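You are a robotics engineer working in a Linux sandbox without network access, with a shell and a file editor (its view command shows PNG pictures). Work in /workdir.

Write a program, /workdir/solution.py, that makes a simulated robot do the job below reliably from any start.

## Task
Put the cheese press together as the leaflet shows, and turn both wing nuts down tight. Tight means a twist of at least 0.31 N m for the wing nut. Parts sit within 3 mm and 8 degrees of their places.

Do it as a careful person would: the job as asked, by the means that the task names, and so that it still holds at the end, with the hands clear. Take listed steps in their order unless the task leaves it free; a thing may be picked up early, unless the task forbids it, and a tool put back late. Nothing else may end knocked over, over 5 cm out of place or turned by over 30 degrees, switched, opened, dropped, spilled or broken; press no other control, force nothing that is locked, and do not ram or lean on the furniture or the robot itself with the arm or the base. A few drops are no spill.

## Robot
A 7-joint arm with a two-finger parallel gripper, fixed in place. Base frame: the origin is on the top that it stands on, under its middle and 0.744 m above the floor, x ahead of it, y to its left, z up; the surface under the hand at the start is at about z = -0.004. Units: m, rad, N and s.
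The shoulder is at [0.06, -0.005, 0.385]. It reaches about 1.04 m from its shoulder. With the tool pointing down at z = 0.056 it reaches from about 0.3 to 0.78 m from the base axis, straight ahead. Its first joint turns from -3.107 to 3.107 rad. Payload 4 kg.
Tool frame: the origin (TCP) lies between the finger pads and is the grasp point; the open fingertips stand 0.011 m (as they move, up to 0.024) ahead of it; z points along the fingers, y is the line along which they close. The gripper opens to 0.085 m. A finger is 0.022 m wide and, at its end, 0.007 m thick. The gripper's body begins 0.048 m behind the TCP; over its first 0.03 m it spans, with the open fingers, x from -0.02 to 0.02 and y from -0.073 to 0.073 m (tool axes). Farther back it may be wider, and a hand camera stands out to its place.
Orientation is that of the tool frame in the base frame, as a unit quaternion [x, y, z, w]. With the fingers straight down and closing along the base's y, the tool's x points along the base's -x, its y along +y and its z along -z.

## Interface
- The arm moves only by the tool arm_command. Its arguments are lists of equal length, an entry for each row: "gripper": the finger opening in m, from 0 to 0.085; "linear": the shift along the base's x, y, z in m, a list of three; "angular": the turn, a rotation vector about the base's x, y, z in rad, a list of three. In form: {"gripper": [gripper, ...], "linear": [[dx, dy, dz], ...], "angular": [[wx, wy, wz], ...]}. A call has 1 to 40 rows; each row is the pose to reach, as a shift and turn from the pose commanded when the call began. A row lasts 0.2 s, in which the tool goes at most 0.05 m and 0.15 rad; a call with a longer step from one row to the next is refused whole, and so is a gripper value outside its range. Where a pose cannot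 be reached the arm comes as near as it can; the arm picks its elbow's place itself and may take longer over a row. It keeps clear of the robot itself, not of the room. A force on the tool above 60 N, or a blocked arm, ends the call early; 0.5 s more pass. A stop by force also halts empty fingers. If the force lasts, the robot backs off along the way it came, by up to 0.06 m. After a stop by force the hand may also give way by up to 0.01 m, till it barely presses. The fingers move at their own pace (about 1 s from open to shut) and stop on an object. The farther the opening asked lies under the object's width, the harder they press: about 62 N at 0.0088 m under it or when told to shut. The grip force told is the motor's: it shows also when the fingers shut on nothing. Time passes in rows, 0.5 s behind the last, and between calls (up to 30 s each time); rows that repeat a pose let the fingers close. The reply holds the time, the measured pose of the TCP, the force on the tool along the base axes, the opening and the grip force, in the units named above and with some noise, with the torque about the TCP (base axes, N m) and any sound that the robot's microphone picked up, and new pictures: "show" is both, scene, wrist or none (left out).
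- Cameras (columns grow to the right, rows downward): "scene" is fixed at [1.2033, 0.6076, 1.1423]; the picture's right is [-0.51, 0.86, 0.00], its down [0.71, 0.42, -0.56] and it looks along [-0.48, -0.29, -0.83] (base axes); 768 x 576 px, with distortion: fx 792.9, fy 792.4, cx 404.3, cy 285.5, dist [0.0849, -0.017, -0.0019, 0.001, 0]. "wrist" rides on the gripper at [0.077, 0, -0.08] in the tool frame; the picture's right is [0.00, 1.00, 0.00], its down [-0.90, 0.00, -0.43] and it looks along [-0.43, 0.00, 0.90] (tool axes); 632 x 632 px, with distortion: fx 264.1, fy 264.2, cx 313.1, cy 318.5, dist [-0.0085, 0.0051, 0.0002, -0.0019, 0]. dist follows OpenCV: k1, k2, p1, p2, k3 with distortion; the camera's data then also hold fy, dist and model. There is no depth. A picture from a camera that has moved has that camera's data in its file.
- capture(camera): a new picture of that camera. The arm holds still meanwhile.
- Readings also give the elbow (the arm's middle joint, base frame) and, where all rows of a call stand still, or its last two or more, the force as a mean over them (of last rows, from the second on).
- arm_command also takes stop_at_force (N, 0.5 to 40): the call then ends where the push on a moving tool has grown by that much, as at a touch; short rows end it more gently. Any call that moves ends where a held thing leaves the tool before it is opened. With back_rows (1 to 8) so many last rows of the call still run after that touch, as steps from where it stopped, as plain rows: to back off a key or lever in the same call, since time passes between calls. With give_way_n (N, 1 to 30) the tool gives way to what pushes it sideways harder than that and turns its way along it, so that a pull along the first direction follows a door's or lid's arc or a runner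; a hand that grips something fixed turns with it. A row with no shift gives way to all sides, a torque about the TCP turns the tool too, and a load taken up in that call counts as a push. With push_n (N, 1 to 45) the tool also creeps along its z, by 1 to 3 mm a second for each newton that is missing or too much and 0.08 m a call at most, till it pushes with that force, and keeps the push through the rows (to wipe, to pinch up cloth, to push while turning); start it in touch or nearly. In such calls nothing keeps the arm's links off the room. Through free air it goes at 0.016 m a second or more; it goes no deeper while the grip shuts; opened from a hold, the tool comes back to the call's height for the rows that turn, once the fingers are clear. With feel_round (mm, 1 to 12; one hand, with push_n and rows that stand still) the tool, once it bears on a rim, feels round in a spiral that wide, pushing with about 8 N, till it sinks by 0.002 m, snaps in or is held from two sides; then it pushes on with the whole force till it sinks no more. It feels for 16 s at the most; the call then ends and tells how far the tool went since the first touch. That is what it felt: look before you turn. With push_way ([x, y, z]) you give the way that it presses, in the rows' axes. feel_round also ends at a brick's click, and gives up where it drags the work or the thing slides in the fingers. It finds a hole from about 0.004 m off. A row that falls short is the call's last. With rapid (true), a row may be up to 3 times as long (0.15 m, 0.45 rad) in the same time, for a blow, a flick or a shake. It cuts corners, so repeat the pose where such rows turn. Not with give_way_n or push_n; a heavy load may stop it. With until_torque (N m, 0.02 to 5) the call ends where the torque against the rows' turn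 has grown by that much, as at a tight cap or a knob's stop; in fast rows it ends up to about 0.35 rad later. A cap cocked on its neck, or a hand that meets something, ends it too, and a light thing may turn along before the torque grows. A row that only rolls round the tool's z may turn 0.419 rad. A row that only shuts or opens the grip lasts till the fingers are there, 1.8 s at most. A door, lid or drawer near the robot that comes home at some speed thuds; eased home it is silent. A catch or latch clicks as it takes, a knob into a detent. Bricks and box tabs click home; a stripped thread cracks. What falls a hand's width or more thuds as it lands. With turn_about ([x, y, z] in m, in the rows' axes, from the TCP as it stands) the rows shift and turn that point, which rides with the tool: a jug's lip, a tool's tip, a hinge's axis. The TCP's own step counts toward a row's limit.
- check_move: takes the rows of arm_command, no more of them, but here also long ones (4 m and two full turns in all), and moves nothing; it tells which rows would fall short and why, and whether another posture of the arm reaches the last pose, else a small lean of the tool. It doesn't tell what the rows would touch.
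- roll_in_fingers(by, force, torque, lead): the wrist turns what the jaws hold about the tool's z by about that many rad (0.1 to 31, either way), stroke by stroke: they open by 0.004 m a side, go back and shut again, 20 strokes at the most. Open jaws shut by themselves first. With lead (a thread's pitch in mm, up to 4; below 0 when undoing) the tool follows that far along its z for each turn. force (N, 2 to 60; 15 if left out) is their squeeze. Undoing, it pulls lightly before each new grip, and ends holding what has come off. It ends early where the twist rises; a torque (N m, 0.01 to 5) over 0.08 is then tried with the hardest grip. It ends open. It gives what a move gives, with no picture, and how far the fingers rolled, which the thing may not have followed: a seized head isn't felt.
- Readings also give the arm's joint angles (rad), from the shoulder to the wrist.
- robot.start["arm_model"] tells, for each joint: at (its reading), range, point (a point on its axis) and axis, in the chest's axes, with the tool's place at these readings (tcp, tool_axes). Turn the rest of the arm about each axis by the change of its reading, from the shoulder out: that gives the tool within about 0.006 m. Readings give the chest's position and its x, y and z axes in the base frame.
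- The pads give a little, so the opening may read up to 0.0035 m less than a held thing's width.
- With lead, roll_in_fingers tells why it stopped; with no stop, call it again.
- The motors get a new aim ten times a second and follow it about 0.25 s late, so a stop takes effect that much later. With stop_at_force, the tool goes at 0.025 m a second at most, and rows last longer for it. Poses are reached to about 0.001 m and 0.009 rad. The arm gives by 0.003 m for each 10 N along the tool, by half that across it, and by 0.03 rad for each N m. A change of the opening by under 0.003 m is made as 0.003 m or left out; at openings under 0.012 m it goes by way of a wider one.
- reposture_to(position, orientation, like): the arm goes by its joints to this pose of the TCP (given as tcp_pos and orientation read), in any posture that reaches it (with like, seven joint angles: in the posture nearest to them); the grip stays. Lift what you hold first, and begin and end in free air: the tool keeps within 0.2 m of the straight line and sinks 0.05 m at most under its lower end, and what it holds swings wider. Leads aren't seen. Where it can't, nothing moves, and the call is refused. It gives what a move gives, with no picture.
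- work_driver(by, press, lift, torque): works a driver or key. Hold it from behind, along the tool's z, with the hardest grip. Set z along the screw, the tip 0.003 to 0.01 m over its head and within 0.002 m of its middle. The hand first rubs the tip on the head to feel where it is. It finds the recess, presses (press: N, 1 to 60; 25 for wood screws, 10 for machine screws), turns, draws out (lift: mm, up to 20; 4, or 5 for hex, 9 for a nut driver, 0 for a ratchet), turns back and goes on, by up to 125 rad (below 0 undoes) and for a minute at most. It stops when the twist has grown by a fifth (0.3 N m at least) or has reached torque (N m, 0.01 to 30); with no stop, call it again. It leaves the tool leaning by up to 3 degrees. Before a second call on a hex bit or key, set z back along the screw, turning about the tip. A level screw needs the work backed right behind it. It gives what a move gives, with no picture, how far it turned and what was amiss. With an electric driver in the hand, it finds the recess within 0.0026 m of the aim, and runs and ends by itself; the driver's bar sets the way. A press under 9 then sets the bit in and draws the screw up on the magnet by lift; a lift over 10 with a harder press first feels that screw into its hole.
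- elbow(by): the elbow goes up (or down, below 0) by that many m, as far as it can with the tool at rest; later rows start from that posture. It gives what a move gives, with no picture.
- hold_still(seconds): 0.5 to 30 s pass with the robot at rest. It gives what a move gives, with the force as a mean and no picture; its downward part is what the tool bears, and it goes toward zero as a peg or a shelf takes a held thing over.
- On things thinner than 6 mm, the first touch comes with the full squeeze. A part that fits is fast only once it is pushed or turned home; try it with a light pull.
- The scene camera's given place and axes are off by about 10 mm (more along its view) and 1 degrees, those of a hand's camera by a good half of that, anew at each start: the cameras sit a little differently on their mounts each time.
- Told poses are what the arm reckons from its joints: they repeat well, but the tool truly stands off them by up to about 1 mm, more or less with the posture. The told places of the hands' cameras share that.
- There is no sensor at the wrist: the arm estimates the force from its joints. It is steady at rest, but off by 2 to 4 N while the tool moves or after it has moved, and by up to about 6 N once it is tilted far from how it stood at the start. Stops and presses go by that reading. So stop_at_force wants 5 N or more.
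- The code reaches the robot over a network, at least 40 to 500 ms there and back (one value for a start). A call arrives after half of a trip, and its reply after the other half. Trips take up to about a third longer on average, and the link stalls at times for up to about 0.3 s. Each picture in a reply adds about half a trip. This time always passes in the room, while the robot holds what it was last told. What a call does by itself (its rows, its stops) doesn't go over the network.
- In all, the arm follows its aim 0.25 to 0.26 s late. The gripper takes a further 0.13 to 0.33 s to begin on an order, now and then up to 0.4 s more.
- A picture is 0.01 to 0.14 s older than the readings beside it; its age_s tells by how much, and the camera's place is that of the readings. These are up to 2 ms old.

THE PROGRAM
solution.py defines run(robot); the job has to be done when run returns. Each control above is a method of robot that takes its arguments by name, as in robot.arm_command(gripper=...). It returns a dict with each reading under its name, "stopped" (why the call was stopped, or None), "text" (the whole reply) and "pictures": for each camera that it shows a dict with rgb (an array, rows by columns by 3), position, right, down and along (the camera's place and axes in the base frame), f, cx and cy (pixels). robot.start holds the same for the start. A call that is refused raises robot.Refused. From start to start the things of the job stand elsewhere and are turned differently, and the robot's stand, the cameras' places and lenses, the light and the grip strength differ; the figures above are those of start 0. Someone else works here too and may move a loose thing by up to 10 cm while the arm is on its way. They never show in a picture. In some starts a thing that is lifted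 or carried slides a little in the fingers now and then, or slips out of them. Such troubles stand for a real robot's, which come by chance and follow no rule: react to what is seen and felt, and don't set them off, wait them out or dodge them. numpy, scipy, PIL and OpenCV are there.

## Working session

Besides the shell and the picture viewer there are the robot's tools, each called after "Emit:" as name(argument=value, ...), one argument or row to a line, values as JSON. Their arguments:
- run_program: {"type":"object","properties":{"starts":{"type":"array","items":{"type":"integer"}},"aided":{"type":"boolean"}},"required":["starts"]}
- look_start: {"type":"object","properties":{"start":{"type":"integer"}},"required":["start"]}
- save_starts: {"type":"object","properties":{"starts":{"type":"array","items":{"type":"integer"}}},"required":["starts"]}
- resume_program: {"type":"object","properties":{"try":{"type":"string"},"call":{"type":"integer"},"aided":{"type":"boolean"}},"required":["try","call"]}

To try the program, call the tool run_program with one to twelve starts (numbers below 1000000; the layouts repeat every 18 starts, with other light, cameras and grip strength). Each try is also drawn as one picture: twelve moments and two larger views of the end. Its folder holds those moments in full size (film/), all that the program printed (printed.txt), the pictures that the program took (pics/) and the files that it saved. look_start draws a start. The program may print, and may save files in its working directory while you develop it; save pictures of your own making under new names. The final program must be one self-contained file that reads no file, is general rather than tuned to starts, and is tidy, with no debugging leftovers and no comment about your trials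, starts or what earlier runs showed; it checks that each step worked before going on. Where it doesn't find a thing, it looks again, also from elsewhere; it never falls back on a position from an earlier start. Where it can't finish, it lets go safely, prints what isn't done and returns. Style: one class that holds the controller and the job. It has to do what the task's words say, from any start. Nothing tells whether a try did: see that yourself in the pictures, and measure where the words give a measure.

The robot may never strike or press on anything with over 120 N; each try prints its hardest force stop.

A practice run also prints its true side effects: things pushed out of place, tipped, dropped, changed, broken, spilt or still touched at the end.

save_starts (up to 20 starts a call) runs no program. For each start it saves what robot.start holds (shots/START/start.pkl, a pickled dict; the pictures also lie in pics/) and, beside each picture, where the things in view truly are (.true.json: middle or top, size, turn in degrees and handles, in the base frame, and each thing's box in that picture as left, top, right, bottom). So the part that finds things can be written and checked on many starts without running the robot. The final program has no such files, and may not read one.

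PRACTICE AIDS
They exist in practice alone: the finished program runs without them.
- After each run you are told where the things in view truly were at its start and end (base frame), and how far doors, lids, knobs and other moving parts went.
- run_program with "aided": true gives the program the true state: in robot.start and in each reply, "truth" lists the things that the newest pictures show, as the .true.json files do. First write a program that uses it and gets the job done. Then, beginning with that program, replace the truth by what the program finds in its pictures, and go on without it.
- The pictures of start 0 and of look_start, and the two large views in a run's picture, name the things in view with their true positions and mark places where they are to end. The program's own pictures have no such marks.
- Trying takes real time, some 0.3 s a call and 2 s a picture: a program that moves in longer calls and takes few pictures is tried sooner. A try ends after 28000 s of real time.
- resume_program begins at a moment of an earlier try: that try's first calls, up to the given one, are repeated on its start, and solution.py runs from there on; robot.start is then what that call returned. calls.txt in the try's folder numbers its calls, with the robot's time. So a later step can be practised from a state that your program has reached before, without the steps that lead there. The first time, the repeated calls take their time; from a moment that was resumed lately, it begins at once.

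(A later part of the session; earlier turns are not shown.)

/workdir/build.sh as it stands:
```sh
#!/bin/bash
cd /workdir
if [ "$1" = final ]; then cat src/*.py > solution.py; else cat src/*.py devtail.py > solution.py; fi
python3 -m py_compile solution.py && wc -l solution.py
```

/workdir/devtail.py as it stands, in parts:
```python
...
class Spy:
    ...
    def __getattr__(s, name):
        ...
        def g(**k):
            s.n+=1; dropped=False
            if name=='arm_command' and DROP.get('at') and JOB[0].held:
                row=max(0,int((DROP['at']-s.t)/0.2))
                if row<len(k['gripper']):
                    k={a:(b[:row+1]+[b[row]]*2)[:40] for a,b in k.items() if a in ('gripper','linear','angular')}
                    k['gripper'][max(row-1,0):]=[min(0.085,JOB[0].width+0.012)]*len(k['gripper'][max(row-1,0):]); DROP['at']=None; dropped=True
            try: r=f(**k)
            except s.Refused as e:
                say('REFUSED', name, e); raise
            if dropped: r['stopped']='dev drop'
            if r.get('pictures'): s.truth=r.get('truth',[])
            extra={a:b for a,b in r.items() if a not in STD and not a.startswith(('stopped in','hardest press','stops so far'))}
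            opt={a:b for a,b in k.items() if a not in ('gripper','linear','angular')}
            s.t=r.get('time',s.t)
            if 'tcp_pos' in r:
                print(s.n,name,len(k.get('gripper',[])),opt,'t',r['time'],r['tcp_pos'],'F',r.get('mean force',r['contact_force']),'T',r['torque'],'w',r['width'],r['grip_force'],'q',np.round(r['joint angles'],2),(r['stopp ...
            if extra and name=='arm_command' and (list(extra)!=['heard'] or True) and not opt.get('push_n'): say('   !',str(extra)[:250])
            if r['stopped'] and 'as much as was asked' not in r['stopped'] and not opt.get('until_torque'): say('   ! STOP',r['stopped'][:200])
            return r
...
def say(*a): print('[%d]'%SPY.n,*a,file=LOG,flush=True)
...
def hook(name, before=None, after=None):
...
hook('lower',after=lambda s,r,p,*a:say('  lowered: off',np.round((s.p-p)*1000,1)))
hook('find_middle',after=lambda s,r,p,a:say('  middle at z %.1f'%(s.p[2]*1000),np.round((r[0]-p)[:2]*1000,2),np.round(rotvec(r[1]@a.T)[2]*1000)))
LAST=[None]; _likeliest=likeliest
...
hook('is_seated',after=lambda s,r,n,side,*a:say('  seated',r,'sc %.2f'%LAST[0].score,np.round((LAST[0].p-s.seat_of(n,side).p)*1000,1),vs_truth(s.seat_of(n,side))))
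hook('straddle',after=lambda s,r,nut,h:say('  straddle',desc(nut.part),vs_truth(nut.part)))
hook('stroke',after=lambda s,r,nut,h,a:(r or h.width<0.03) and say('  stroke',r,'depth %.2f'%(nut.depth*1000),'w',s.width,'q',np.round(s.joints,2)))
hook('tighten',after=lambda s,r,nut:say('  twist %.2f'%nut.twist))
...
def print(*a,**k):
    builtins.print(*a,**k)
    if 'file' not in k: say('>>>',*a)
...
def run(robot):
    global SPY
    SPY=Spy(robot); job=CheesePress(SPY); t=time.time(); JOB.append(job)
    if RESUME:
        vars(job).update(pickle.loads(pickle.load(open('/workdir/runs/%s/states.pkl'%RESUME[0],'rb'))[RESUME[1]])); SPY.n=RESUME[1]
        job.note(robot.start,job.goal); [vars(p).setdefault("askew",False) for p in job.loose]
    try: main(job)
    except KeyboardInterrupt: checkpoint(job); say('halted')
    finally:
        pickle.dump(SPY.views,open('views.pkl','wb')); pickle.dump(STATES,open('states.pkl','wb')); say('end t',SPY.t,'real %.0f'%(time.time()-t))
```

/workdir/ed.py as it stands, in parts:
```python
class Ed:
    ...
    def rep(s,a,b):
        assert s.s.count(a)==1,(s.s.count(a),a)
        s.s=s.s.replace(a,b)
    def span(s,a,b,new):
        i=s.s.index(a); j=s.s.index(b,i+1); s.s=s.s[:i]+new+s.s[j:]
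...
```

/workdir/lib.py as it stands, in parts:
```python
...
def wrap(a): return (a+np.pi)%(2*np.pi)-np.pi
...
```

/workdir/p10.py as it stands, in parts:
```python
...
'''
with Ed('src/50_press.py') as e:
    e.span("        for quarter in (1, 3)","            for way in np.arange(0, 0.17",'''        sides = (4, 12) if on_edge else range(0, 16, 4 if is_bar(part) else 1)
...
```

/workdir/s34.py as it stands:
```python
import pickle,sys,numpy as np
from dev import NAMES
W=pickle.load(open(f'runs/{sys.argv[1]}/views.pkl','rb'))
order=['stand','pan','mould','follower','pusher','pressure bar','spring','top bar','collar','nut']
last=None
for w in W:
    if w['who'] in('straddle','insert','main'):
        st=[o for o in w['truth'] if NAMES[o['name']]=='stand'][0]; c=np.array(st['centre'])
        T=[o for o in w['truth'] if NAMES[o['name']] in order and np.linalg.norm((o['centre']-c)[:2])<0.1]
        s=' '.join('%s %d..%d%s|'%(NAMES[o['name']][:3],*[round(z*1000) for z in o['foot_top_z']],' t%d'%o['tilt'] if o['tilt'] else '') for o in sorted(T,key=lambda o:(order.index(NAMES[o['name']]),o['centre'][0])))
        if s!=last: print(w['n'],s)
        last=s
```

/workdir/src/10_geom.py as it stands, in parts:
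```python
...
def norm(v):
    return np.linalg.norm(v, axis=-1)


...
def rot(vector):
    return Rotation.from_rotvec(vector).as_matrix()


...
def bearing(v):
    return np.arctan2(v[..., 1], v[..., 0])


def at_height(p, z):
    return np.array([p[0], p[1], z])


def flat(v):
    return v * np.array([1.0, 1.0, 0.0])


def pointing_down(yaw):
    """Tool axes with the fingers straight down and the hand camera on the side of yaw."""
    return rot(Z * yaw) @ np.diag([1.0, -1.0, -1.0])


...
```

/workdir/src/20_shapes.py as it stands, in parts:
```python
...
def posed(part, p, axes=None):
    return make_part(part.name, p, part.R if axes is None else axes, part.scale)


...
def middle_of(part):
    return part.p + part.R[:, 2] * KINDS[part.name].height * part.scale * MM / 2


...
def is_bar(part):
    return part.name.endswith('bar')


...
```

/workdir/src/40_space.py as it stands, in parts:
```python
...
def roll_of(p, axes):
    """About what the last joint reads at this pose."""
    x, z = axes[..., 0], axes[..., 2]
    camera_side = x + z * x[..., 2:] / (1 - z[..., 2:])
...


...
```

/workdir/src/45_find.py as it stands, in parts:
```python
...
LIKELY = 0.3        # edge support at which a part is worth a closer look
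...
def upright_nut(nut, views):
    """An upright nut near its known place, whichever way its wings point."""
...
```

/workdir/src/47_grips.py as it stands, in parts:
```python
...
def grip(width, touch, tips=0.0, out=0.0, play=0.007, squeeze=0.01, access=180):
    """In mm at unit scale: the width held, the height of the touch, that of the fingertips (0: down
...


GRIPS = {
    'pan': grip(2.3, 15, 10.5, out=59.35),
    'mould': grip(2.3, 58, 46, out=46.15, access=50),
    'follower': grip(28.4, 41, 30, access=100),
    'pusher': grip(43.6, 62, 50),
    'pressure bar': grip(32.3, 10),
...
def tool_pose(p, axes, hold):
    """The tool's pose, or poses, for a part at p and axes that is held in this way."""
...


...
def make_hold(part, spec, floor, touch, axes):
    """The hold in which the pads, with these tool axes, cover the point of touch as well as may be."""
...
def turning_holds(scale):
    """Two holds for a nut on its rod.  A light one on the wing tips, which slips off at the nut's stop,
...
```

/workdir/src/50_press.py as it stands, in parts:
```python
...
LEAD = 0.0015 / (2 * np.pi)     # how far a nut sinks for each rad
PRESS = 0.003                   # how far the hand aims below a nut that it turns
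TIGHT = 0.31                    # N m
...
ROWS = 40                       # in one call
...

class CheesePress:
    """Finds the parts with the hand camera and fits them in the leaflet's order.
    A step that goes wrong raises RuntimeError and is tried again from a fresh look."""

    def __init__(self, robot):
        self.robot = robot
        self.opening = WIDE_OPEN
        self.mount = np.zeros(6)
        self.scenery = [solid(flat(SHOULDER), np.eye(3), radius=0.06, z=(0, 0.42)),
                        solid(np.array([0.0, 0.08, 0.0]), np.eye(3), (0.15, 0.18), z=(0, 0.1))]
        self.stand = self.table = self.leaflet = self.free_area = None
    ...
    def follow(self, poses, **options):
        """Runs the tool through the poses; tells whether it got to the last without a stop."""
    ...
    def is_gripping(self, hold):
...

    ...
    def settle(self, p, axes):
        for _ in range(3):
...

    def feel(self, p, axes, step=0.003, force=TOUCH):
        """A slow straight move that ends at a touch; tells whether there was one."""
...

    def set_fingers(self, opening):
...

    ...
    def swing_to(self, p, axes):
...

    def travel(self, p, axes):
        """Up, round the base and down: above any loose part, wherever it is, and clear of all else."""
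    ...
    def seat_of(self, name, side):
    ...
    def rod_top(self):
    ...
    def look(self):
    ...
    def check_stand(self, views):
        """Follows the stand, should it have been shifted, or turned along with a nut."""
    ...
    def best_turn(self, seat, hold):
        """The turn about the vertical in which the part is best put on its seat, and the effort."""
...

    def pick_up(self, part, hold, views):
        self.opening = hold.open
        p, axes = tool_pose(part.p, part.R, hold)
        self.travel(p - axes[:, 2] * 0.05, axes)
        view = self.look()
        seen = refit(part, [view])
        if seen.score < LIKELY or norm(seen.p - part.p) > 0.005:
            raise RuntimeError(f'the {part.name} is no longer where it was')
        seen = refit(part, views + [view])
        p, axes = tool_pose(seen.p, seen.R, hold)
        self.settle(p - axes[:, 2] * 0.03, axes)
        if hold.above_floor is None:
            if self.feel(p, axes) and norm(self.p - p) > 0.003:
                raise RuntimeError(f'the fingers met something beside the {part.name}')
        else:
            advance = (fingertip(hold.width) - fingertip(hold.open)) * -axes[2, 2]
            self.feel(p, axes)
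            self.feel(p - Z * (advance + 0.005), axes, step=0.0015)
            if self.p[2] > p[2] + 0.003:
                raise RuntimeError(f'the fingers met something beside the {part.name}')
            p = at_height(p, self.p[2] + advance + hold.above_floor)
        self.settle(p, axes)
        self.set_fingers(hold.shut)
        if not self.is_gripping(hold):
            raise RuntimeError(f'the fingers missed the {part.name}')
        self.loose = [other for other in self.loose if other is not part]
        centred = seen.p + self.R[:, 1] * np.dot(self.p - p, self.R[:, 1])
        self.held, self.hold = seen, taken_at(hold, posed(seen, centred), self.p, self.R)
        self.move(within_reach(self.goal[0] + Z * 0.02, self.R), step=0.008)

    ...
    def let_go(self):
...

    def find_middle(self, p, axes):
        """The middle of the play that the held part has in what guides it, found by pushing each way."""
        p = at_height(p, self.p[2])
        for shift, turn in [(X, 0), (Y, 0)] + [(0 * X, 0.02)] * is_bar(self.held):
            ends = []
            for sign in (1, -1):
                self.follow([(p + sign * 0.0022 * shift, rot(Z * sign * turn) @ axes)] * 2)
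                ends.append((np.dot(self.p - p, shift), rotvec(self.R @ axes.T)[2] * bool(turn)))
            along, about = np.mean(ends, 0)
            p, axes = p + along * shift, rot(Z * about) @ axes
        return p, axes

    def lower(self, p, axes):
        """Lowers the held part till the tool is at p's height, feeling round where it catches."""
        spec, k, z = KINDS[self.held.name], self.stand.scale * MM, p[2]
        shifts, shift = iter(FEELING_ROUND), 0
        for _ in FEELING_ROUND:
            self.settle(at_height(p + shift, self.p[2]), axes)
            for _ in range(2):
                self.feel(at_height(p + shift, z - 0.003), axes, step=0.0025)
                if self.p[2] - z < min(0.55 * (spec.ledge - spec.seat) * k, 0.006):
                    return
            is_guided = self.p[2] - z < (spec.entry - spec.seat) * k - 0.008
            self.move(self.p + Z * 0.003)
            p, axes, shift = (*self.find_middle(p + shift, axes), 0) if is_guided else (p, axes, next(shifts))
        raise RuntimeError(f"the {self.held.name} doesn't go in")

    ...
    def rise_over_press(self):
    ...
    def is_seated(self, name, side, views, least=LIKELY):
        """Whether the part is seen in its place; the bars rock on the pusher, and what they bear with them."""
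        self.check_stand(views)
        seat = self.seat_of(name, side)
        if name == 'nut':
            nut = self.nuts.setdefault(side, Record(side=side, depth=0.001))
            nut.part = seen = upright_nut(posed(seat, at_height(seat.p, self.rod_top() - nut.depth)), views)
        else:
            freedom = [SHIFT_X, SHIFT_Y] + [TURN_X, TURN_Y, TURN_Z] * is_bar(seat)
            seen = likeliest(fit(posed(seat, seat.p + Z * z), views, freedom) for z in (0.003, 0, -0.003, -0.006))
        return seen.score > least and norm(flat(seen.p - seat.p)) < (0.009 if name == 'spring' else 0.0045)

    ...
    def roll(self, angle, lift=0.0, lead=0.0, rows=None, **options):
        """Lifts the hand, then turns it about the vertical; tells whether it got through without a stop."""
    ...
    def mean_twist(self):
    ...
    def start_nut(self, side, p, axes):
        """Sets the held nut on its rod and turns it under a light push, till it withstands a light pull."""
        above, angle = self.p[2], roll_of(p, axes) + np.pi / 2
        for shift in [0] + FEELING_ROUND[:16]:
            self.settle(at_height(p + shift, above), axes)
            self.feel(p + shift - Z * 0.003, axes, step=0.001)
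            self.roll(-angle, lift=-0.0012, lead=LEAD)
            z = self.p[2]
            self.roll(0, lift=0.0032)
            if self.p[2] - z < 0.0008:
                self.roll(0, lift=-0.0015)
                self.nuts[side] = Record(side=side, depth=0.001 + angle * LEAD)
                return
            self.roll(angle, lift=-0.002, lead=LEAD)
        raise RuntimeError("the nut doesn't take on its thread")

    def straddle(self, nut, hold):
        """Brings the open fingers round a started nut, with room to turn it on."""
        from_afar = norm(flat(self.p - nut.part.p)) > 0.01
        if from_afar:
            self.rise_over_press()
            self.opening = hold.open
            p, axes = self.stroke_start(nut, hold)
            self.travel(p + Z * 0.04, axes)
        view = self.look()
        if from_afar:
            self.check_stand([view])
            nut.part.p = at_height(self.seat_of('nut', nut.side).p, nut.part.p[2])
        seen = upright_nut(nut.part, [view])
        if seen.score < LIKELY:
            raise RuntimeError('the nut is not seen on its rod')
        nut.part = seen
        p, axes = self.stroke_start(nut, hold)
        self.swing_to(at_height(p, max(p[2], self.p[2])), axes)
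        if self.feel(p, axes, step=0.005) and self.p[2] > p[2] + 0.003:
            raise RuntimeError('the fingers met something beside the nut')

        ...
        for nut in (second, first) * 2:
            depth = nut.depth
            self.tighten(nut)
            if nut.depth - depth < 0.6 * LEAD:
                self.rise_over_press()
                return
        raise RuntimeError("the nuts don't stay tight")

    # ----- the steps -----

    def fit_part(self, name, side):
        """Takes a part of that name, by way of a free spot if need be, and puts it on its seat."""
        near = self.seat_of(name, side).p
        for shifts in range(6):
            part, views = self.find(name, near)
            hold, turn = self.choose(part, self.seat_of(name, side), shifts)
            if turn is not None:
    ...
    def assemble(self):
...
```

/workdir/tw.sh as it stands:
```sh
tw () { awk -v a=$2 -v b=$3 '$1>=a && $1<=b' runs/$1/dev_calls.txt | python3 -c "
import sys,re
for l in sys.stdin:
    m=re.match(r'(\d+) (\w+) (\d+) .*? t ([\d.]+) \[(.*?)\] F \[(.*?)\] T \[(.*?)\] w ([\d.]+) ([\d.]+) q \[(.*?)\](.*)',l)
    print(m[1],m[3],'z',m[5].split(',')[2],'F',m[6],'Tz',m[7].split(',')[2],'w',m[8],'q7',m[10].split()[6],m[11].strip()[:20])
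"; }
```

```bash
cd /workdir && cat > s36.py <<'E'
import re,glob,sys
for d in sorted(glob.glob('runs/03[0-9]_start*')+glob.glob('runs/02[89]_start*')):
    try: L=open(d+'/log.txt').read().splitlines()
    except: continue
    out=[]
    for i,l in enumerate(L):
        m=re.match(r'\[(\d+)\]\s+stroke (\w+) depth ([\d.]+) w ([\d.]+)',l)
        if m:
            n=int(re.match(r'\[(\d+)\]',L[i+1])[1])-int(m[1]) if i+1<len(L) else -1
            if float(m[4])<0.03: out.append('%s%s/%d'%('' if m[2]=='True' else 'F',m[3],n))
            else: out.append('<%s>'%m[3])
        m=re.search(r'twist ([\d.]+)',l)
        if m: out.append('T'+m[1])
    if out: print(d[5:],' '.join(out))
E
python3 s36.py; grep -h "middle at" runs/03*/log.txt | head -30
```

```text
028_start0 <3.07> <7.85> 7.87/6 T0.69 <7.42> 7.44/8 T0.70 7.89/8 T0.87
028_start12 <8.38> 8.44/9 T0.58 <8.07> 8.12/9 T0.65 8.46/8 T0.74
028_start2 <9.34> 9.35/20 T0.89 <7.56> 7.60/8 T0.70 9.36/10 T0.57
028_start6 <10.51> 10.52/8 T0.85
028_start7 <9.92> 9.95/8 T0.76 <8.63> 8.66/8 T0.70 9.98/7 T0.77
030_start13 <9.97> 10.04/8 T0.62 <9.07> 9.14/6 T0.60 10.08/8 T0.72
030_start14 <8.45> 8.47/10 T0.98 <8.01> 8.04/9 T0.89 8.49/9 T0.72
030_start15 <9.62> 9.66/11 T0.64 <8.95> 8.98/18 T0.78 <9.88> 9.89/11 T0.70 <9.01> 9.07/9 T0.70 9.91/6 T0.58
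030_start28 <8.38> 8.43/15 T0.79 <8.26> 8.28/12 T0.71 8.43/11 T0.64
030_start6 <8.74> 8.77/6 T0.73 <8.78> 8.81/6 T0.76 <8.59> 8.61/17 T0.62 8.81/17 T0.75
030_start8 <7.66> <9.47> 9.50/15 T0.74 <7.67> 7.68/25 <7.70> 7.70/25 <7.71> 7.71/25 <7.72> 7.72/25 <7.74> 7.76/25 <7.77> <9.53> 9.56/11 T0.63 <7.78> 7.80/25 <7.81> 7.82/22 T0.47 9.57/20 T0.80
030_start9 <10.59> 10.64/7 T0.81 <9.82> 9.86/8 T0.66 10.66/7 T0.58
035_start38 <7.81> 7.83/19 T0.48 <7.88> 7.90/24 T0.61 7.84/18 T0.58
035_start39 <8.38> 8.39/27 T0.56 <8.61> 8.62/24 T0.49 8.39/18 T0.56
035_start40 <5.81> <8.65> 8.69/18 T0.58 <5.82> 5.85/38 5.87/38 5.89/54 5.92/78 5.93/58 T0.46 F8.88/4 <9.28> 9.31/18 T0.61 5.94/45 5.94/82 5.96/55 T0.56
035_start48 <5.44> F5.63/4 <7.39> 7.47/38 F7.66/4 <7.78> 7.81/26 T0.82 <8.61> 8.63/19 T0.50 7.83/19 T0.69
035_start52 <5.51> 5.59/38 5.60/38 5.62/46 5.63/66 5.65/47 5.66/91 T0.48 <8.06> 8.09/25 8.11/23 T0.63 5.68/78 T0.45
[263]   middle at z 157.4 [0.86 0.13] -2.0
[326]   middle at z 205.8 [1.1  0.71] 1.0
[215]   middle at z 200.0 [-0.45  0.08] 1.0
[259]   middle at z 145.6 [-0.32 -0.24] -2.0
[213]   middle at z 201.0 [-0.12  0.36] -1.0
[216]   middle at z 202.8 [0.43 0.32] -1.0
[212]   middle at z 185.5 [-0.3   0.06] -3.0
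```

```bash
cd /workdir && . ./tw.sh; tw 035_start40 510 552 | cut -c1-90; echo; tw 035_start40 474 498 | cut -c1-90
```

```text
510 1 z  0.2228 F -1.2, 1.4, -0.3 Tz  0.05 w 0.0558 q7 -0.5 
511 1 z  0.2229 F -1.26, 1.32, -0.37 Tz  0.05 w 0.0558 q7 -0.5 
512 1 z  0.2229 F -1.26, 1.34, -0.38 Tz  0.05 w 0.0558 q7 -0.5 
513 1 z  0.2229 F -1.26, 1.31, -0.38 Tz  0.05 w 0.0558 q7 -0.5 
514 1 z  0.2229 F -1.27, 1.29, -0.39 Tz  0.05 w 0.0558 q7 -0.5 
515 2 z  0.2238 F -1.55, 1.67, -0.51 Tz  -0.02 w 0.0183 q7 -0.51 
516 40 z  0.2238 F -2.4, 0.0, -0.1 Tz  0.05 w 0.0179 q7 -0.61 stopped in row 8: th
517 1 z  0.2238 F -4.2, -2.6, 16.7 Tz  0.05 w 0.0179 q7 -0.61 
518 2 z  0.2238 F -4.2, -2.8, 17.3 Tz  0.23 w 0.0179 q7 -0.61 
519 2 z  0.2238 F -4.2, -2.9, 17.3 Tz  0.27 w 0.0179 q7 -0.62 
520 2 z  0.2238 F -4.3, -2.7, 18.1 Tz  0.35 w 0.0179 q7 -0.63 
521 2 z  0.2238 F -4.2, -2.6, 17.5 Tz  0.25 w 0.0179 q7 -0.63 
522 2 z  0.2238 F -3.8, -2.4, 16.4 Tz  0.37 w 0.0179 q7 -0.64 
523 2 z  0.2238 F -4.0, -2.3, 17.5 Tz  0.34 w 0.0179 q7 -0.65 
524 2 z  0.2238 F -3.5, -2.4, 16.9 Tz  0.34 w 0.0179 q7 -0.66 
525 2 z  0.2238 F -4.3, -2.4, 18.7 Tz  0.17 w 0.0179 q7 -0.66 
526 2 z  0.2238 F -4.3, -2.6, 18.0 Tz  0.35 w 0.0179 q7 -0.67 
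527 2 z  0.2238 F -4.2, -2.5, 17.4 Tz  0.4 w 0.0179 q7 -0.68 
528 2 z  0.2238 F -3.9, -3.0, 18.1 Tz  0.18 w 0.0179 q7 -0.69 
529 2 z  0.2238 F -4.0, -3.3, 17.9 Tz  0.38 w 0.0179 q7 -0.69 
530 2 z  0.2238 F -4.2, -2.5, 18.3 Tz  0.38 w 0.0179 q7 -0.7 
531 2 z  0.2238 F -3.8, -2.4, 17.7 Tz  0.41 w 0.0179 q7 -0.71 
532 2 z  0.2237 F -2.9, -3.5, 18.4 Tz  0.34 w 0.0179 q7 -0.72 
533 2 z  0.2237 F -3.8, -2.7, 18.1 Tz  0.27 w 0.0179 q7 -0.72 
534 2 z  0.2237 F -2.9, -2.9, 18.0 Tz  0.26 w 0.0179 q7 -0.73 
535 2 z  0.2237 F -3.7, -2.4, 17.3 Tz  0.4 w 0.0179 q7 -0.74 
536 2 z  0.2237 F -3.2, -2.4, 17.3 Tz  0.35 w 0.0179 q7 -0.75 
537 2 z  0.2237 F -3.9, -1.8, 17.4 Tz  0.43 w 0.0179 q7 -0.76 
538 2 z  0.2237 F -4.6, -1.3, 17.2 Tz  0.4 w 0.0179 q7 -0.76 
539 2 z  0.2237 F -3.6, -1.7, 16.4 Tz  0.38 w 0.0179 q7 -0.77 
540 2 z  0.2237 F -3.4, -1.1, 16.2 Tz  0.3 w 0.0179 q7 -0.78 
541 2 z  0.2237 F -4.3, -1.0, 16.3 Tz  0.33 w 0.0179 q7 -0.78 
542 2 z  0.2237 F -4.0, -1.6, 17.2 Tz  0.41 w 0.0179 q7 -0.79 
543 1 z  0.2237 F -3.67, -1.85, 17.34 Tz  0.32 w 0.0179 q7 -0.8 
544 1 z  0.2237 F -3.76, -1.77, 17.35 Tz  0.26 w 0.0179 q7 -0.8 
545 1 z  0.2237 F -3.8, -1.72, 17.32 Tz  0.07 w 0.0179 q7 -0.8 
546 1 z  0.2237 F -3.82, -1.66, 17.28 Tz  0.27 w 0.0179 q7 -0.8 
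547 2 z  0.2237 F -1.19, 0.67, -0.52 Tz  0.04 w 0.055 q7 -0.8 
548 1 z  0.2237 F -1.16, 0.64, -0.63 Tz  0.04 w 0.055 q7 -0.8 
549 1 z  0.2237 F -1.15, 0.66, -0.62 Tz  0.03 w 0.055 q7 -0.8 
550 1 z  0.2237 F -1.16, 0.65, -0.6 Tz  0.04 w 0.055 q7 -0.8 
551 1 z  0.2237 F -1.17, 0.65, -0.63 Tz  0.04 w 0.055 q7 -0.8 

474 1 z  0.2217 F -1.3, 0.7, -2.6 Tz  0.06 w 0.0558 q7 -0.21 
475 1 z  0.2216 F -1.32, 0.75, -2.65 Tz  0.07 w 0.0558 q7 -0.21 
476 1 z  0.2217 F -1.33, 0.74, -2.65 Tz  0.07 w 0.0558 q7 -0.21 
477 1 z  0.2217 F -1.36, 0.73, -2.65 Tz  0.08 w 0.0558 q7 -0.21 
478 1 z  0.2217 F -1.35, 0.73, -2.65 Tz  0.07 w 0.0558 q7 -0.21 
479 2 z  0.2218 F -0.07, -0.23, -2.2 Tz  0.11 w 0.0179 q7 -0.21 
480 40 z  0.2218 F -2.2, 0.0, 0.0 Tz  0.04 w 0.0179 q7 -0.34 stopped in row 11: t
481 1 z  0.2218 F -5.1, -2.2, 12.9 Tz  0.05 w 0.0179 q7 -0.34 
482 2 z  0.2218 F -4.9, -2.7, 13.0 Tz  0.34 w 0.0179 q7 -0.34 
483 2 z  0.2218 F -4.9, -2.5, 12.9 Tz  0.24 w 0.0179 q7 -0.34 
484 2 z  0.2218 F -4.6, -2.8, 13.0 Tz  0.52 w 0.0179 q7 -0.34 
485 2 z  0.2218 F -4.4, -2.7, 12.6 Tz  0.66 w 0.0179 q7 -0.34 
486 1 z  0.2218 F -4.4, -2.71, 12.64 Tz  0.68 w 0.0179 q7 -0.35 
487 1 z  0.2218 F -4.39, -2.67, 12.65 Tz  0.65 w 0.0179 q7 -0.35 
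488 1 z  0.2218 F -4.39, -2.66, 12.65 Tz  0.65 w 0.0179 q7 -0.35 
489 1 z  0.2218 F -4.39, -2.63, 12.62 Tz  0.61 w 0.0179 q7 -0.35 
490 1 z  0.2218 F -4.4, -2.65, 12.61 Tz  0.62 w 0.0179 q7 -0.35 
491 1 z  0.2218 F -4.39, -2.65, 12.62 Tz  0.59 w 0.0179 q7 -0.35 
492 1 z  0.2218 F -4.39, -2.64, 12.65 Tz  0.64 w 0.0179 q7 -0.35 
493 1 z  0.2218 F -4.39, -2.63, 12.67 Tz  0.61 w 0.0179 q7 -0.35 
494 2 z  0.2218 F -2.7, 0.52, -0.29 Tz  0.04 w 0.055 q7 -0.35 
495 1 z  0.2218 F -2.84, 0.56, -0.42 Tz  0.03 w 0.055 q7 -0.35 
496 1 z  0.2218 F -2.86, 0.57, -0.42 Tz  0.03 w 0.055 q7 -0.35 
497 1 z  0.2218 F -2.85, 0.55, -0.43 Tz  0.03 w 0.055 q7 -0.35 
498 1 z  0.2218 F -2.85, 0.55, -0.42 Tz  0.03 w 0.055 q7 -0.35 
```

```bash
cd /workdir && cp -r src /tmp/src_bak3 && cat > /tmp/e1.py <<'E'
from ed import Ed
with Ed('src/50_press.py') as e:
    e.rep('''    def find_middle(self, p, axes):
        """The middle of the play that the held part has in what guides it, found by pushing each way."""
        p = at_height(p, self.p[2])
        for shift, turn in [(X, 0), (Y, 0)] + [(0 * X, 0.02)] * is_bar(self.held):''',
'''    def find_middle(self, part, p, axes):
        """The middle of the play that the gripped part has in what guides it, found by pushing each way."""
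        p = at_height(p, self.p[2])
        for shift, turn in [(X, 0), (Y, 0)] + [(0 * X, 0.02)] * is_bar(part):''')
    e.rep('''            p, axes, shift = (*self.find_middle(p + shift, axes), 0) if is_guided else (p, axes, next(shifts))
''','''            if is_guided:
                p, axes = self.find_middle(self.held, p + shift, axes)
            shift = 0 if is_guided else next(shifts)
''')
    e.rep("Record(side=side, depth=0.001))", "started_nut(side, 0))")
    e.rep("Record(side=side, depth=0.001 + angle * LEAD)", "started_nut(side, angle)")
    e.rep('''

class CheesePress:''','''

def started_nut(side, angle):
    """A nut that has been turned onto its rod by that angle; depth is how far it is under the rod's top."""
    return Record(side=side, depth=0.001 + angle * LEAD, bears=False)


class CheesePress:''')
    e.span('    def straddle(self, nut, hold):','    # ----- the steps -----','''    def straddle(self, nut, hold, roll=0.6):
        """Brings the open fingers round a started nut, with the wrist near that roll."""
        from_afar = norm(flat(self.p - nut.part.p)) > 0.01
        if from_afar:
            self.rise_over_press()
            self.opening = hold.open
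            p, axes = self.stroke_start(nut, hold, roll)
            self.travel(p + Z * 0.04, axes)
        view = self.look()
        if from_afar:
            self.check_stand([view])
            nut.part.p = at_height(self.seat_of('nut', nut.side).p, nut.part.p[2])
        seen = upright_nut(nut.part, [view])
        if seen.score < LIKELY:
            raise RuntimeError('the nut is not seen on its rod')
        nut.part = seen
        p, axes = self.stroke_start(nut, hold, roll)
        self.swing_to(at_height(p, max(p[2], self.p[2])), axes)
        if self.feel(p, axes, step=0.005) and self.p[2] > p[2] + 0.003:
            raise RuntimeError('the fingers met something beside the nut')

    @staticmethod
    def stroke_start(nut, hold, roll=0.6):
        poses = [tool_pose(nut.part.p, rot(Z * (bearing(nut.part.R[:, 0]) + turn)), hold) for turn in (0, np.pi)]
        return min(poses, key=lambda pose: abs(roll_of(*pose) - roll))

    def stroke(self, nut, hold, angle, torque=0.4):
        """Grips the nut and turns it down, pressing so that the stand stays, till it bears on something."""
        self.grip(hold, 'nut')
        yaw = bearing(self.R[:, 0])
        is_free = self.roll(-angle, lift=-PRESS, lead=LEAD, rows=ROWS, until_torque=torque)
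        turned = wrap(yaw - bearing(self.R[:, 0]) - angle / 2) + angle / 2
        nut.depth += turned * LEAD
        nut.part = posed(nut.part, nut.part.p - Z * turned * LEAD, rot(-Z * turned) @ nut.part.R)
        nut.bears = not (is_free and self.is_gripping(hold))

    def wind(self, torque):
        """Winds the wrist against a nut at its stop; tells whether the reading soon came to that torque."""
        self.roll(0, lift=-2 * PRESS)
        for _ in range(18):
            if self.twist > torque and self.mean_twist() > torque:
                return True
            self.roll(-0.008)
        return False

    def run_down(self, nut, depth):
        """Turns a started nut down, by half turns at most, till it is that deep or comes to a stop."""
        hold, _ = turning_holds(self.stand.scale)
        self.straddle(nut, hold)
        nut.bears = False
        while nut.depth < depth - 0.0001 and not nut.bears:
            p, axes = self.stroke_start(nut, hold)
            self.roll(roll_of(p, axes) - roll_of(*self.goal), lift=p[2] - self.goal[0][2])
            self.stroke(nut, hold, min(roll_of(p, axes) + np.pi / 2, (depth - nut.depth) / LEAD))
            self.let_go()

    def slacken(self, nut):
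        _, hold = turning_holds(self.stand.scale)
        for _ in range(2):
            self.straddle(nut, hold, -1.0)
            self.stroke(nut, hold, -2.0, 1.2)
            self.let_go()

    def tighten(self, nut):
        """Turns the nut on till it bears well over the twist that is asked for.  A stop that yields
        hints at a caught top bar, and counts only once that has been centred again and again."""
        _, hold = turning_holds(self.stand.scale)
        soft_stops = 0
        for _ in range(7):
            self.straddle(nut, hold)
            idle = self.mean_twist()
            self.stroke(nut, hold, 0.8)
            if not nut.bears:
                self.let_go()
                self.run_down(nut, nut.depth + 0.002)
                continue
            is_firm = self.wind(idle + 1.8 * TIGHT) or self.setbacks > 3
            nut.twist = self.mean_twist()
            self.let_go()
            nut.twist -= self.mean_twist()
            if is_firm and nut.twist > 1.4 * TIGHT:
                return
            soft_stops += not is_firm
            if soft_stops > 1:
                break
        raise RuntimeError("a nut doesn't come tight")

    def centre_top_bar(self):
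        """Off the middle, the bar may be caught where the rods' threads end and their shanks begin."""
        bar = self.seat_of('top bar', 0)
        hold = make_hold(bar, GRIPS[bar.name], bar.p[2] - 0.004, middle_of(bar), pointing_down(bearing(bar.R[:, 0])))
        p, axes = tool_pose(bar.p, rot(Z * self.best_turn(bar, hold)[0]) @ bar.R, hold)
        self.rise_over_press()
        self.opening = hold.open
        self.travel(p + Z * 0.03, axes)
        if self.feel(p, axes) and self.p[2] > p[2] + 0.003:
            raise RuntimeError('the fingers met something beside the top bar')
        self.grip(hold, bar.name)
        self.settle(*self.find_middle(bar, p, axes))
        self.let_go()

    def tighten_nuts(self):
        """Turns the nuts down in turn, so that the top bar stays level, till one is still tight after the other."""
        first, second = self.nuts[-1], self.nuts[1]
        for nut in (first, second):
            if nut.bears:
                self.slacken(nut)
        self.centre_top_bar()
        way = self.rod_top() - self.seat_of('nut', 1).p[2]
        self.run_down(first, way + 0.001)
        for nut in (second, first):
            self.run_down(nut, way + 0.004)
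            self.tighten(nut)
        for nut in (second, first) * 2:
            depth = nut.depth
            self.tighten(nut)
            if nut.depth - depth < 0.6 * LEAD:
                self.rise_over_press()
                return
        raise RuntimeError("the nuts don't stay tight")

''')
    e.rep('''        self.set_fingers(hold.shut)
        if not self.is_gripping(hold):
            raise RuntimeError(f'the fingers missed the {part.name}')
        self.loose =''','''        self.grip(hold, part.name)
        self.loose =''')
    e.rep('''    def pick_up(self, part, hold, views):''','''    def grip(self, hold, name):
        self.hold = hold
        self.set_fingers(hold.shut)
        if not self.is_gripping(hold):
            raise RuntimeError(f'the fingers missed the {name}')

    def pick_up(self, part, hold, views):''')
with Ed('devtail.py') as e:
    e.rep("hook('find_middle',after=lambda s,r,p,a:","hook('find_middle',after=lambda s,r,_,p,a:")
    e.rep("hook('straddle',after=lambda s,r,nut,h:","hook('straddle',after=lambda s,r,nut,*h:")
    e.rep("hook('stroke',after=lambda s,r,nut,h,a:(r or h.width<0.03) and say('  stroke',r,","hook('stroke',after=lambda s,r,nut,h,*a:(nut.bears or h.width<0.03) and say('  stroke',nut.bears,")
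    e.rep("""[vars(p).setdefault("askew",False) for p in job.loose]""","""[vars(p).setdefault("bears",False) for p in job.nuts.values()]""")
    e.rep("r['tcp_pos'],'F'","r['tcp_pos'],'F'")
    e.rep("(r['stopped'] or '')[:70],extra or '',file","'yaw %.0f'%(1000*bearing(Rotation.from_quat(r['orientation']).as_matrix()[:,0])),(r['stopped'] or '')[:70],extra or '',file")
E
cat ed.py; PYTHONPATH=. python3 /tmp/e1.py; grep -n "def grip\|grip(" src/*.py | head -20; cat > devopts.py <<'E'
RESUME=('035_start40',403)
def main(job): job.assemble()
E
./build.sh; python3 -c "
import pickle
S=pickle.load(open('runs/035_start40/states.pkl','rb')); print([k for k in S if 380<k<440])
S=pickle.load(open('runs/035_start52/states.pkl','rb')); print([k for k in S if 420<k<560])"; sed -n 400,406p runs/035_start40/calls.txt
```

```text
class Ed:
    def __init__(s,f): s.f='/workdir/'+f; s.s=open(s.f).read()
    def rep(s,a,b):
        assert s.s.count(a)==1,(s.s.count(a),a)
        s.s=s.s.replace(a,b)
    def span(s,a,b,new):
        i=s.s.index(a); j=s.s.index(b,i+1); s.s=s.s[:i]+new+s.s[j:]
    def __enter__(s): return s
    def __exit__(s,t,*a):
        if t is None: open(s.f,'w').write(s.s)
src/47_grips.py:7:def grip(width, touch, tips=0.0, out=0.0, play=0.007, squeeze=0.01, access=180):
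src/47_grips.py:16:    'pan': grip(2.3, 15, 10.5, out=59.35),
src/47_grips.py:17:    'mould': grip(2.3, 58, 46, out=46.15, access=50),
src/47_grips.py:18:    'follower': grip(28.4, 41, 30, access=100),
src/47_grips.py:19:    'pusher': grip(43.6, 62, 50),
src/47_grips.py:20:    'pressure bar': grip(32.3, 10),
src/47_grips.py:21:    'top bar': grip(24.6, 6),
src/47_grips.py:22:    'spring': grip(17.4, 25, 16, squeeze=0.006),
src/47_grips.py:23:    'nut': grip(44, 17, 5, play=0.005),
src/47_grips.py:24:    'collar': grip(22.6, 5.5),
src/47_grips.py:119:        found.append(make_hold(part, grip(shape.height, 0, squeeze=0.006), floor, touch, axes))
src/50_press.py:440:    def grip(self, hold, name):
src/50_press.py:468:        self.grip(hold, part.name)
src/50_press.py:634:        self.grip(hold, 'nut')
src/50_press.py:703:        self.grip(hold, bar.name)
1885 solution.py
[381, 383, 392, 395, 403, 404, 433]
[426, 431, 440, 441, 474, 497, 541]
400 831.4 s arm_command
401 832.8 s arm_command
402 833.7 s arm_command
403 833.8 s capture
404 838.1 s capture
405 846.5 s arm_command
406 848.7 s arm_command
```

```bash
cd /workdir && sed -i 's/    def grip(self, hold, name):/    def close_on(self, hold, name):/; s/self\.grip(hold/self.close_on(hold/' src/50_press.py && ./build.sh
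```

```text
1885 solution.py
```

Emit:
resume_program(
  try="035_start40",
  call=403,
  aided=true,
)

```text
start 40: the program ran to its end; ended at 1244 s after 187 calls; force stops 0; side effects: none; picture: runs/036_start40/film.png
truly, at the start (base frame, m): cheese press stand middle [0.312, 0.209, 0.099], turned -141.0 degrees; whey pan middle [0.44, 0.369, 0.006], turned -141.0 degrees; cheese mould middle [0.528, 0.26, 0.032], turned 39.0 degrees; follower disc middle [0.609, 0.351, 0.022], turned -141.0 degrees; pusher block middle [0.531, 0.416, 0.04], turned -141.0 degrees; pressure bar middle [0.608, 0.518, 0.005], turned -49.0 degrees; top bar middle [0.719, 0.275, 0.002], turned 55.0 degrees; coil spring middle [0.594, 0.435, 0.016], turned -18.0 degrees; thrust collar middle [0.511, 0.478, 0.001], turned -117.0 degrees; coil spring middle [0.556, 0.493, 0.016], turned 11.0 degrees; thrust collar middle [0.44, 0.369, 0.005], turned 129.0 degrees; wing nut middle [0.623, 0.285, 0.008], turned 39.0 degrees; wing nut middle [0.564, 0.391, 0.008], turned -141.0 degrees
truly, at the end (base frame, m): cheese press stand middle [0.312, 0.209, 0.099], turned -141.0 degrees; whey pan middle [0.312, 0.21, 0.036], turned -147.0 degrees; cheese mould middle [0.312, 0.209, 0.065], turned 77.0 degrees; follower disc middle [0.312, 0.209, 0.059], turned -43.0 degrees; pusher block middle [0.312, 0.209, 0.085], turned -103.0 degrees; pressure bar middle [0.312, 0.209, 0.127], turned -142.0 degrees; top bar middle [0.312, 0.209, 0.18], turned 39.0 degrees; coil spring middle [0.384, 0.266, 0.156], turned -38.0 degrees; thrust collar middle [0.241, 0.152, 0.189], turned -4.0 degrees; coil spring middle [0.24, 0.152, 0.155], turned 35.0 degrees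; thrust collar middle [0.384, 0.267, 0.189], turned 136.0 degrees; wing nut middle [0.241, 0.152, 0.205], turned 72.0 degrees; wing nut middle [0.384, 0.267, 0.205], turned -108.0 degrees; cheese press leaflet middle [0.512, -0.03, 0.127], turned -142.0 degrees
The press is put together, and both wing nuts are tight.
```

```bash
cd /workdir; cat runs/036_start40/log.txt; awk '$1<=425' runs/036_start40/dev_calls.txt | sed 's/arm_command//; s/ q \[[^]]*\]//' | cut -c1-170; python3 s34.py 036_start40
```

```text
[412]   middle at z 199.5 [0.56 0.04] 0.0
[419]   straddle nut [240.5 151.6 210.4] yaw 41 tilt 0 sc 0.63 (err [-0.5  0.6  0.4] yaw 41 tilt 0)
[452]   straddle nut [383.8 267.2 211.7] yaw 38 tilt 0 sc 0.63 (err [-0.2  0.2  1.7] yaw -141 tilt 0)
[483]   stroke True depth 7.87 w 0.0449 q [ 0.74  0.49  0.08  1.88 -0.05  0.77 -1.  ]
[487]   straddle nut [383.4 267.  204. ] yaw 76 tilt 0 sc 0.58 (err [-0.6  0.  -1. ] yaw -104 tilt 0)
[493]   stroke True depth 7.91 w 0.0183 q [ 0.53  0.51 -0.22  1.86  0.15  0.78 -0.1 ]
[516]   twist 0.57
[522]   straddle nut [241.3 151.1 203.8] yaw 40 tilt 0 sc 0.60 (err [ 0.3 -0.9 -1.2] yaw -140 tilt 0)
[525]   stroke True depth 8.00 w 0.0406 q [ 0.8   0.19  0.13  2.44 -0.04  0.52 -1.52]
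[529]   straddle nut [240.1 152.  204.5] yaw 80 tilt 0 sc 0.57 (err [-0.9 -0.  -0.5] yaw 80 tilt 0)
[535]   stroke True depth 8.05 w 0.0179 q [ 0.5   0.18 -0.22  2.42  0.06  0.55 -0.04]
[554]   twist 0.51
[559]   straddle nut [384.8 267.5 206.2] yaw 72 tilt 0 sc 0.60 (err [0.8 0.5 1.2] yaw -108 tilt 0)
[565]   stroke True depth 7.92 w 0.0175 q [ 0.55  0.51 -0.19  1.86  0.13  0.8  -0.06]
[589]   twist 0.62
[590] >>> The press is put together, and both wing nuts are tight.
[590] end t 1244.3 real 847
404  19 {} t 838.6 [0.3122, 0.2096, 0.2283] F [-2.26, -0.42, -1.95] T [0.07, -0.37, 0.05] w 0.0394 0.0 yaw 673  
405  10 {'stop_at_force': 7} t 841.2 [0.3121, 0.2094, 0.1994] F [-0.9, -0.2, -1.4] T [-0.01, -0.14, 0.06] w 0.0394 0.0 yaw 673  
406  2 {} t 842.8 [0.3121, 0.2095, 0.1993] F [-0.99, -0.09, -1.43] T [-0.03, -0.12, 0.06] w 0.0254 53.1 yaw 673  
407  2 {} t 843.8 [0.3139, 0.2095, 0.1994] F [-2.7, 0.0, -1.5] T [0.08, -0.14, 0.16] w 0.0254 53.1 yaw 673  
408  2 {} t 844.8 [0.3116, 0.2095, 0.1992] F [2.3, -0.2, -2.1] T [-0.05, -0.26, 0.27] w 0.0254 53.2 yaw 677  
409  2 {} t 845.8 [0.313, 0.2105, 0.1994] F [0.2, -0.7, -2.1] T [-0.15, -0.22, 0.23] w 0.0254 52.4 yaw 677  
410  2 {} t 846.8 [0.3127, 0.2082, 0.1994] F [-1.0, 4.3, -1.4] T [-0.07, -0.19, 0.15] w 0.0254 52.8 yaw 677  
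411  2 {} t 847.7 [0.3127, 0.2092, 0.1995] F [-1.4, 1.2, -1.6] T [-0.16, -0.15, -0.29] w 0.0254 52.2 yaw 685  
412  2 {} t 848.7 [0.3131, 0.2095, 0.1995] F [0.4, 1.9, -2.0] T [-0.15, -0.06, 0.24] w 0.0254 53.1 yaw 668  
413  1 {} t 849.5 [0.3128, 0.2092, 0.1996] F [-0.8, 0.7, -1.3] T [0.04, -0.15, 0.01] w 0.0254 53.0 yaw 673  
414  2 {} t 850.8 [0.313, 0.2099, 0.1993] F [-0.66, 0.39, -1.46] T [0.05, -0.09, 0.03] w 0.0394 0.0 yaw 673  
415  3 {} t 852.0 [0.3122, 0.2094, 0.2626] F [-1.8, 2.1, -2.9] T [-0.33, -0.27, -0.07] w 0.0394 0.1 yaw 673  
416  19 {} t 856.8 [0.2412, 0.1511, 0.2671] F [0.05, 1.16, -0.52] T [-0.1, 0.08, 0.0] w 0.0554 0.0 yaw 2286  
418  2 {} t 861.8 [0.2402, 0.1514, 0.267] F [-0.5, 0.7, -0.9] T [0.0, -0.04, 0.0] w 0.0554 0.1 yaw 2286  
419  9 {'stop_at_force': 7} t 864.2 [0.2406, 0.1522, 0.2256] F [-1.7, -1.1, -0.9] T [0.12, -0.24, 0.13] w 0.0554 0.1 yaw 2286  
420  1 {} t 865.0 [0.2405, 0.1521, 0.2255] F [-1.6, -1.04, -1.14] T [0.13, -0.21, 0.12] w 0.0554 0.2 yaw 2286  
421  2 {} t 866.5 [0.2403, 0.1518, 0.2257] F [-1.71, -0.72, -1.1] T [-0.05, -0.16, 0.13] w 0.0449 23.0 yaw 2284  
422  40 {'until_torque': 0.4} t 875.1 [0.2408, 0.1513, 0.2247] F [-5.0, -4.1, 9.9] T [0.07, -0.4, 0.03] w 0.0449 22.7 yaw -874  
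423  2 {} t 876.9 [0.2408, 0.1512, 0.2247] F [-2.96, -0.48, -0.02] T [0.11, -0.44, 0.02] w 0.055 0.1 yaw -874  
424  15 {} t 880.5 [0.2411, 0.152, 0.2249] F [-1.1, 1.4, -0.1] T [-0.19, -0.17, 0.01] w 0.055 0.1 yaw 2271  
425  2 {} t 881.9 [0.2406, 0.1516, 0.2249] F [-1.53, 0.7, 0.21] T [-0.19, -0.08, 0.0] w 0.0449 23.6 yaw 2270  
417 sta -3..202| pan 27..46| mou 31..100| fol 34..86| pus 43..129| pre 120..137| spr 137..176| spr 137..176| top 176..186| col 185..194| col 186..194| nut 199..222| nut 199..222|
450 sta -3..202| pan 27..46| mou 31..100| fol 34..86| pus 43..129| pre 119..138| spr 137..175| spr 138..177| top 175..186| col 185..194| col 186..195| nut 194..217| nut 199..222|
485 sta -3..202| pan 26..46| mou 30..100| fol 34..85| pus 42..129| pre 119..137| spr 137..175| spr 136..175| top 175..185| col 185..194| col 184..193| nut 194..217| nut 193..216|
527 sta -3..202| pan 26..46| mou 30..100| fol 34..85| pus 42..128| pre 119..136| spr 136..175| spr 136..175| top 175..185| col 184..193| col 184..193| nut 193..216| nut 193..216|
```

```bash
cd /workdir && cat > /tmp/e2.py <<'E'
from ed import Ed
with Ed('src/50_press.py') as e:
    e.rep('''        p = at_height(p, self.p[2])
        for shift, turn in [(X, 0)''','''        for shift, turn in [(X, 0)''')
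    e.rep("self.find_middle(self.held, p + shift, axes)","self.find_middle(self.held, at_height(p + shift, self.p[2]), axes)")
    e.rep("        self.settle(*self.find_middle(bar, p, axes))\n","        self.follow([self.find_middle(bar, p - Z * 0.002, axes)] * 2)\n")
E
PYTHONPATH=. python3 /tmp/e2.py; cat > devopts.py <<'E'
RESUME=('035_start40',403)
def main(job):
    f=job.centre_top_bar; n=[0]
    def g():
        n[0]+=1
        if n[0]>1: f()
    job.centre_top_bar=g
    global state
    _s=state
    state=lambda s:{k:v for k,v in _s(s).items() if k!='centre_top_bar'}
    job.assemble()
E
./build.sh
```

```text
1884 solution.py
```

Emit:
resume_program(
  try="035_start40",
  call=403,
  aided=true,
)

```text
start 40: the program ran to its end; ended at 1614 s after 378 calls; force stops 0; side effects: none; picture: runs/037_start40/film.png
truly, at the start (base frame, m): cheese press stand middle [0.312, 0.209, 0.099], turned -141.0 degrees; whey pan middle [0.44, 0.369, 0.006], turned -141.0 degrees; cheese mould middle [0.528, 0.26, 0.032], turned 39.0 degrees; follower disc middle [0.609, 0.351, 0.022], turned -141.0 degrees; pusher block middle [0.531, 0.416, 0.04], turned -141.0 degrees; pressure bar middle [0.608, 0.518, 0.005], turned -49.0 degrees; top bar middle [0.719, 0.275, 0.002], turned 55.0 degrees; coil spring middle [0.594, 0.435, 0.016], turned -18.0 degrees; thrust collar middle [0.511, 0.478, 0.001], turned -117.0 degrees; coil spring middle [0.556, 0.493, 0.016], turned 11.0 degrees; thrust collar middle [0.44, 0.369, 0.005], turned 129.0 degrees; wing nut middle [0.623, 0.285, 0.008], turned 39.0 degrees; wing nut middle [0.564, 0.391, 0.008], turned -141.0 degrees
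truly, at the end (base frame, m): cheese press stand middle [0.313, 0.209, 0.099], turned -141.0 degrees; whey pan middle [0.312, 0.21, 0.036], turned -147.0 degrees; cheese mould middle [0.312, 0.209, 0.065], turned 77.0 degrees; follower disc middle [0.312, 0.208, 0.059], turned -43.0 degrees; pusher block middle [0.312, 0.209, 0.085], turned -103.0 degrees; pressure bar middle [0.313, 0.209, 0.127], turned -142.0 degrees; top bar middle [0.313, 0.21, 0.18], turned 39.0 degrees; coil spring middle [0.385, 0.267, 0.156], turned -38.0 degrees; thrust collar middle [0.241, 0.151, 0.189], turned -6.0 degrees; coil spring middle [0.241, 0.152, 0.155], turned 35.0 degrees; thrust collar middle [0.384, 0.266, 0.189], turned 137.0 degrees; wing nut middle [0.241, 0.152, 0.205], turned 12.0 degrees; wing nut middle [0.385, 0.267, 0.205], turned -109.0 degrees; cheese press leaflet middle [0.512, -0.03, 0.127], turned -142.0 degrees
Setback: a nut doesn't come tight.
The press is put together, and both wing nuts are tight.
```

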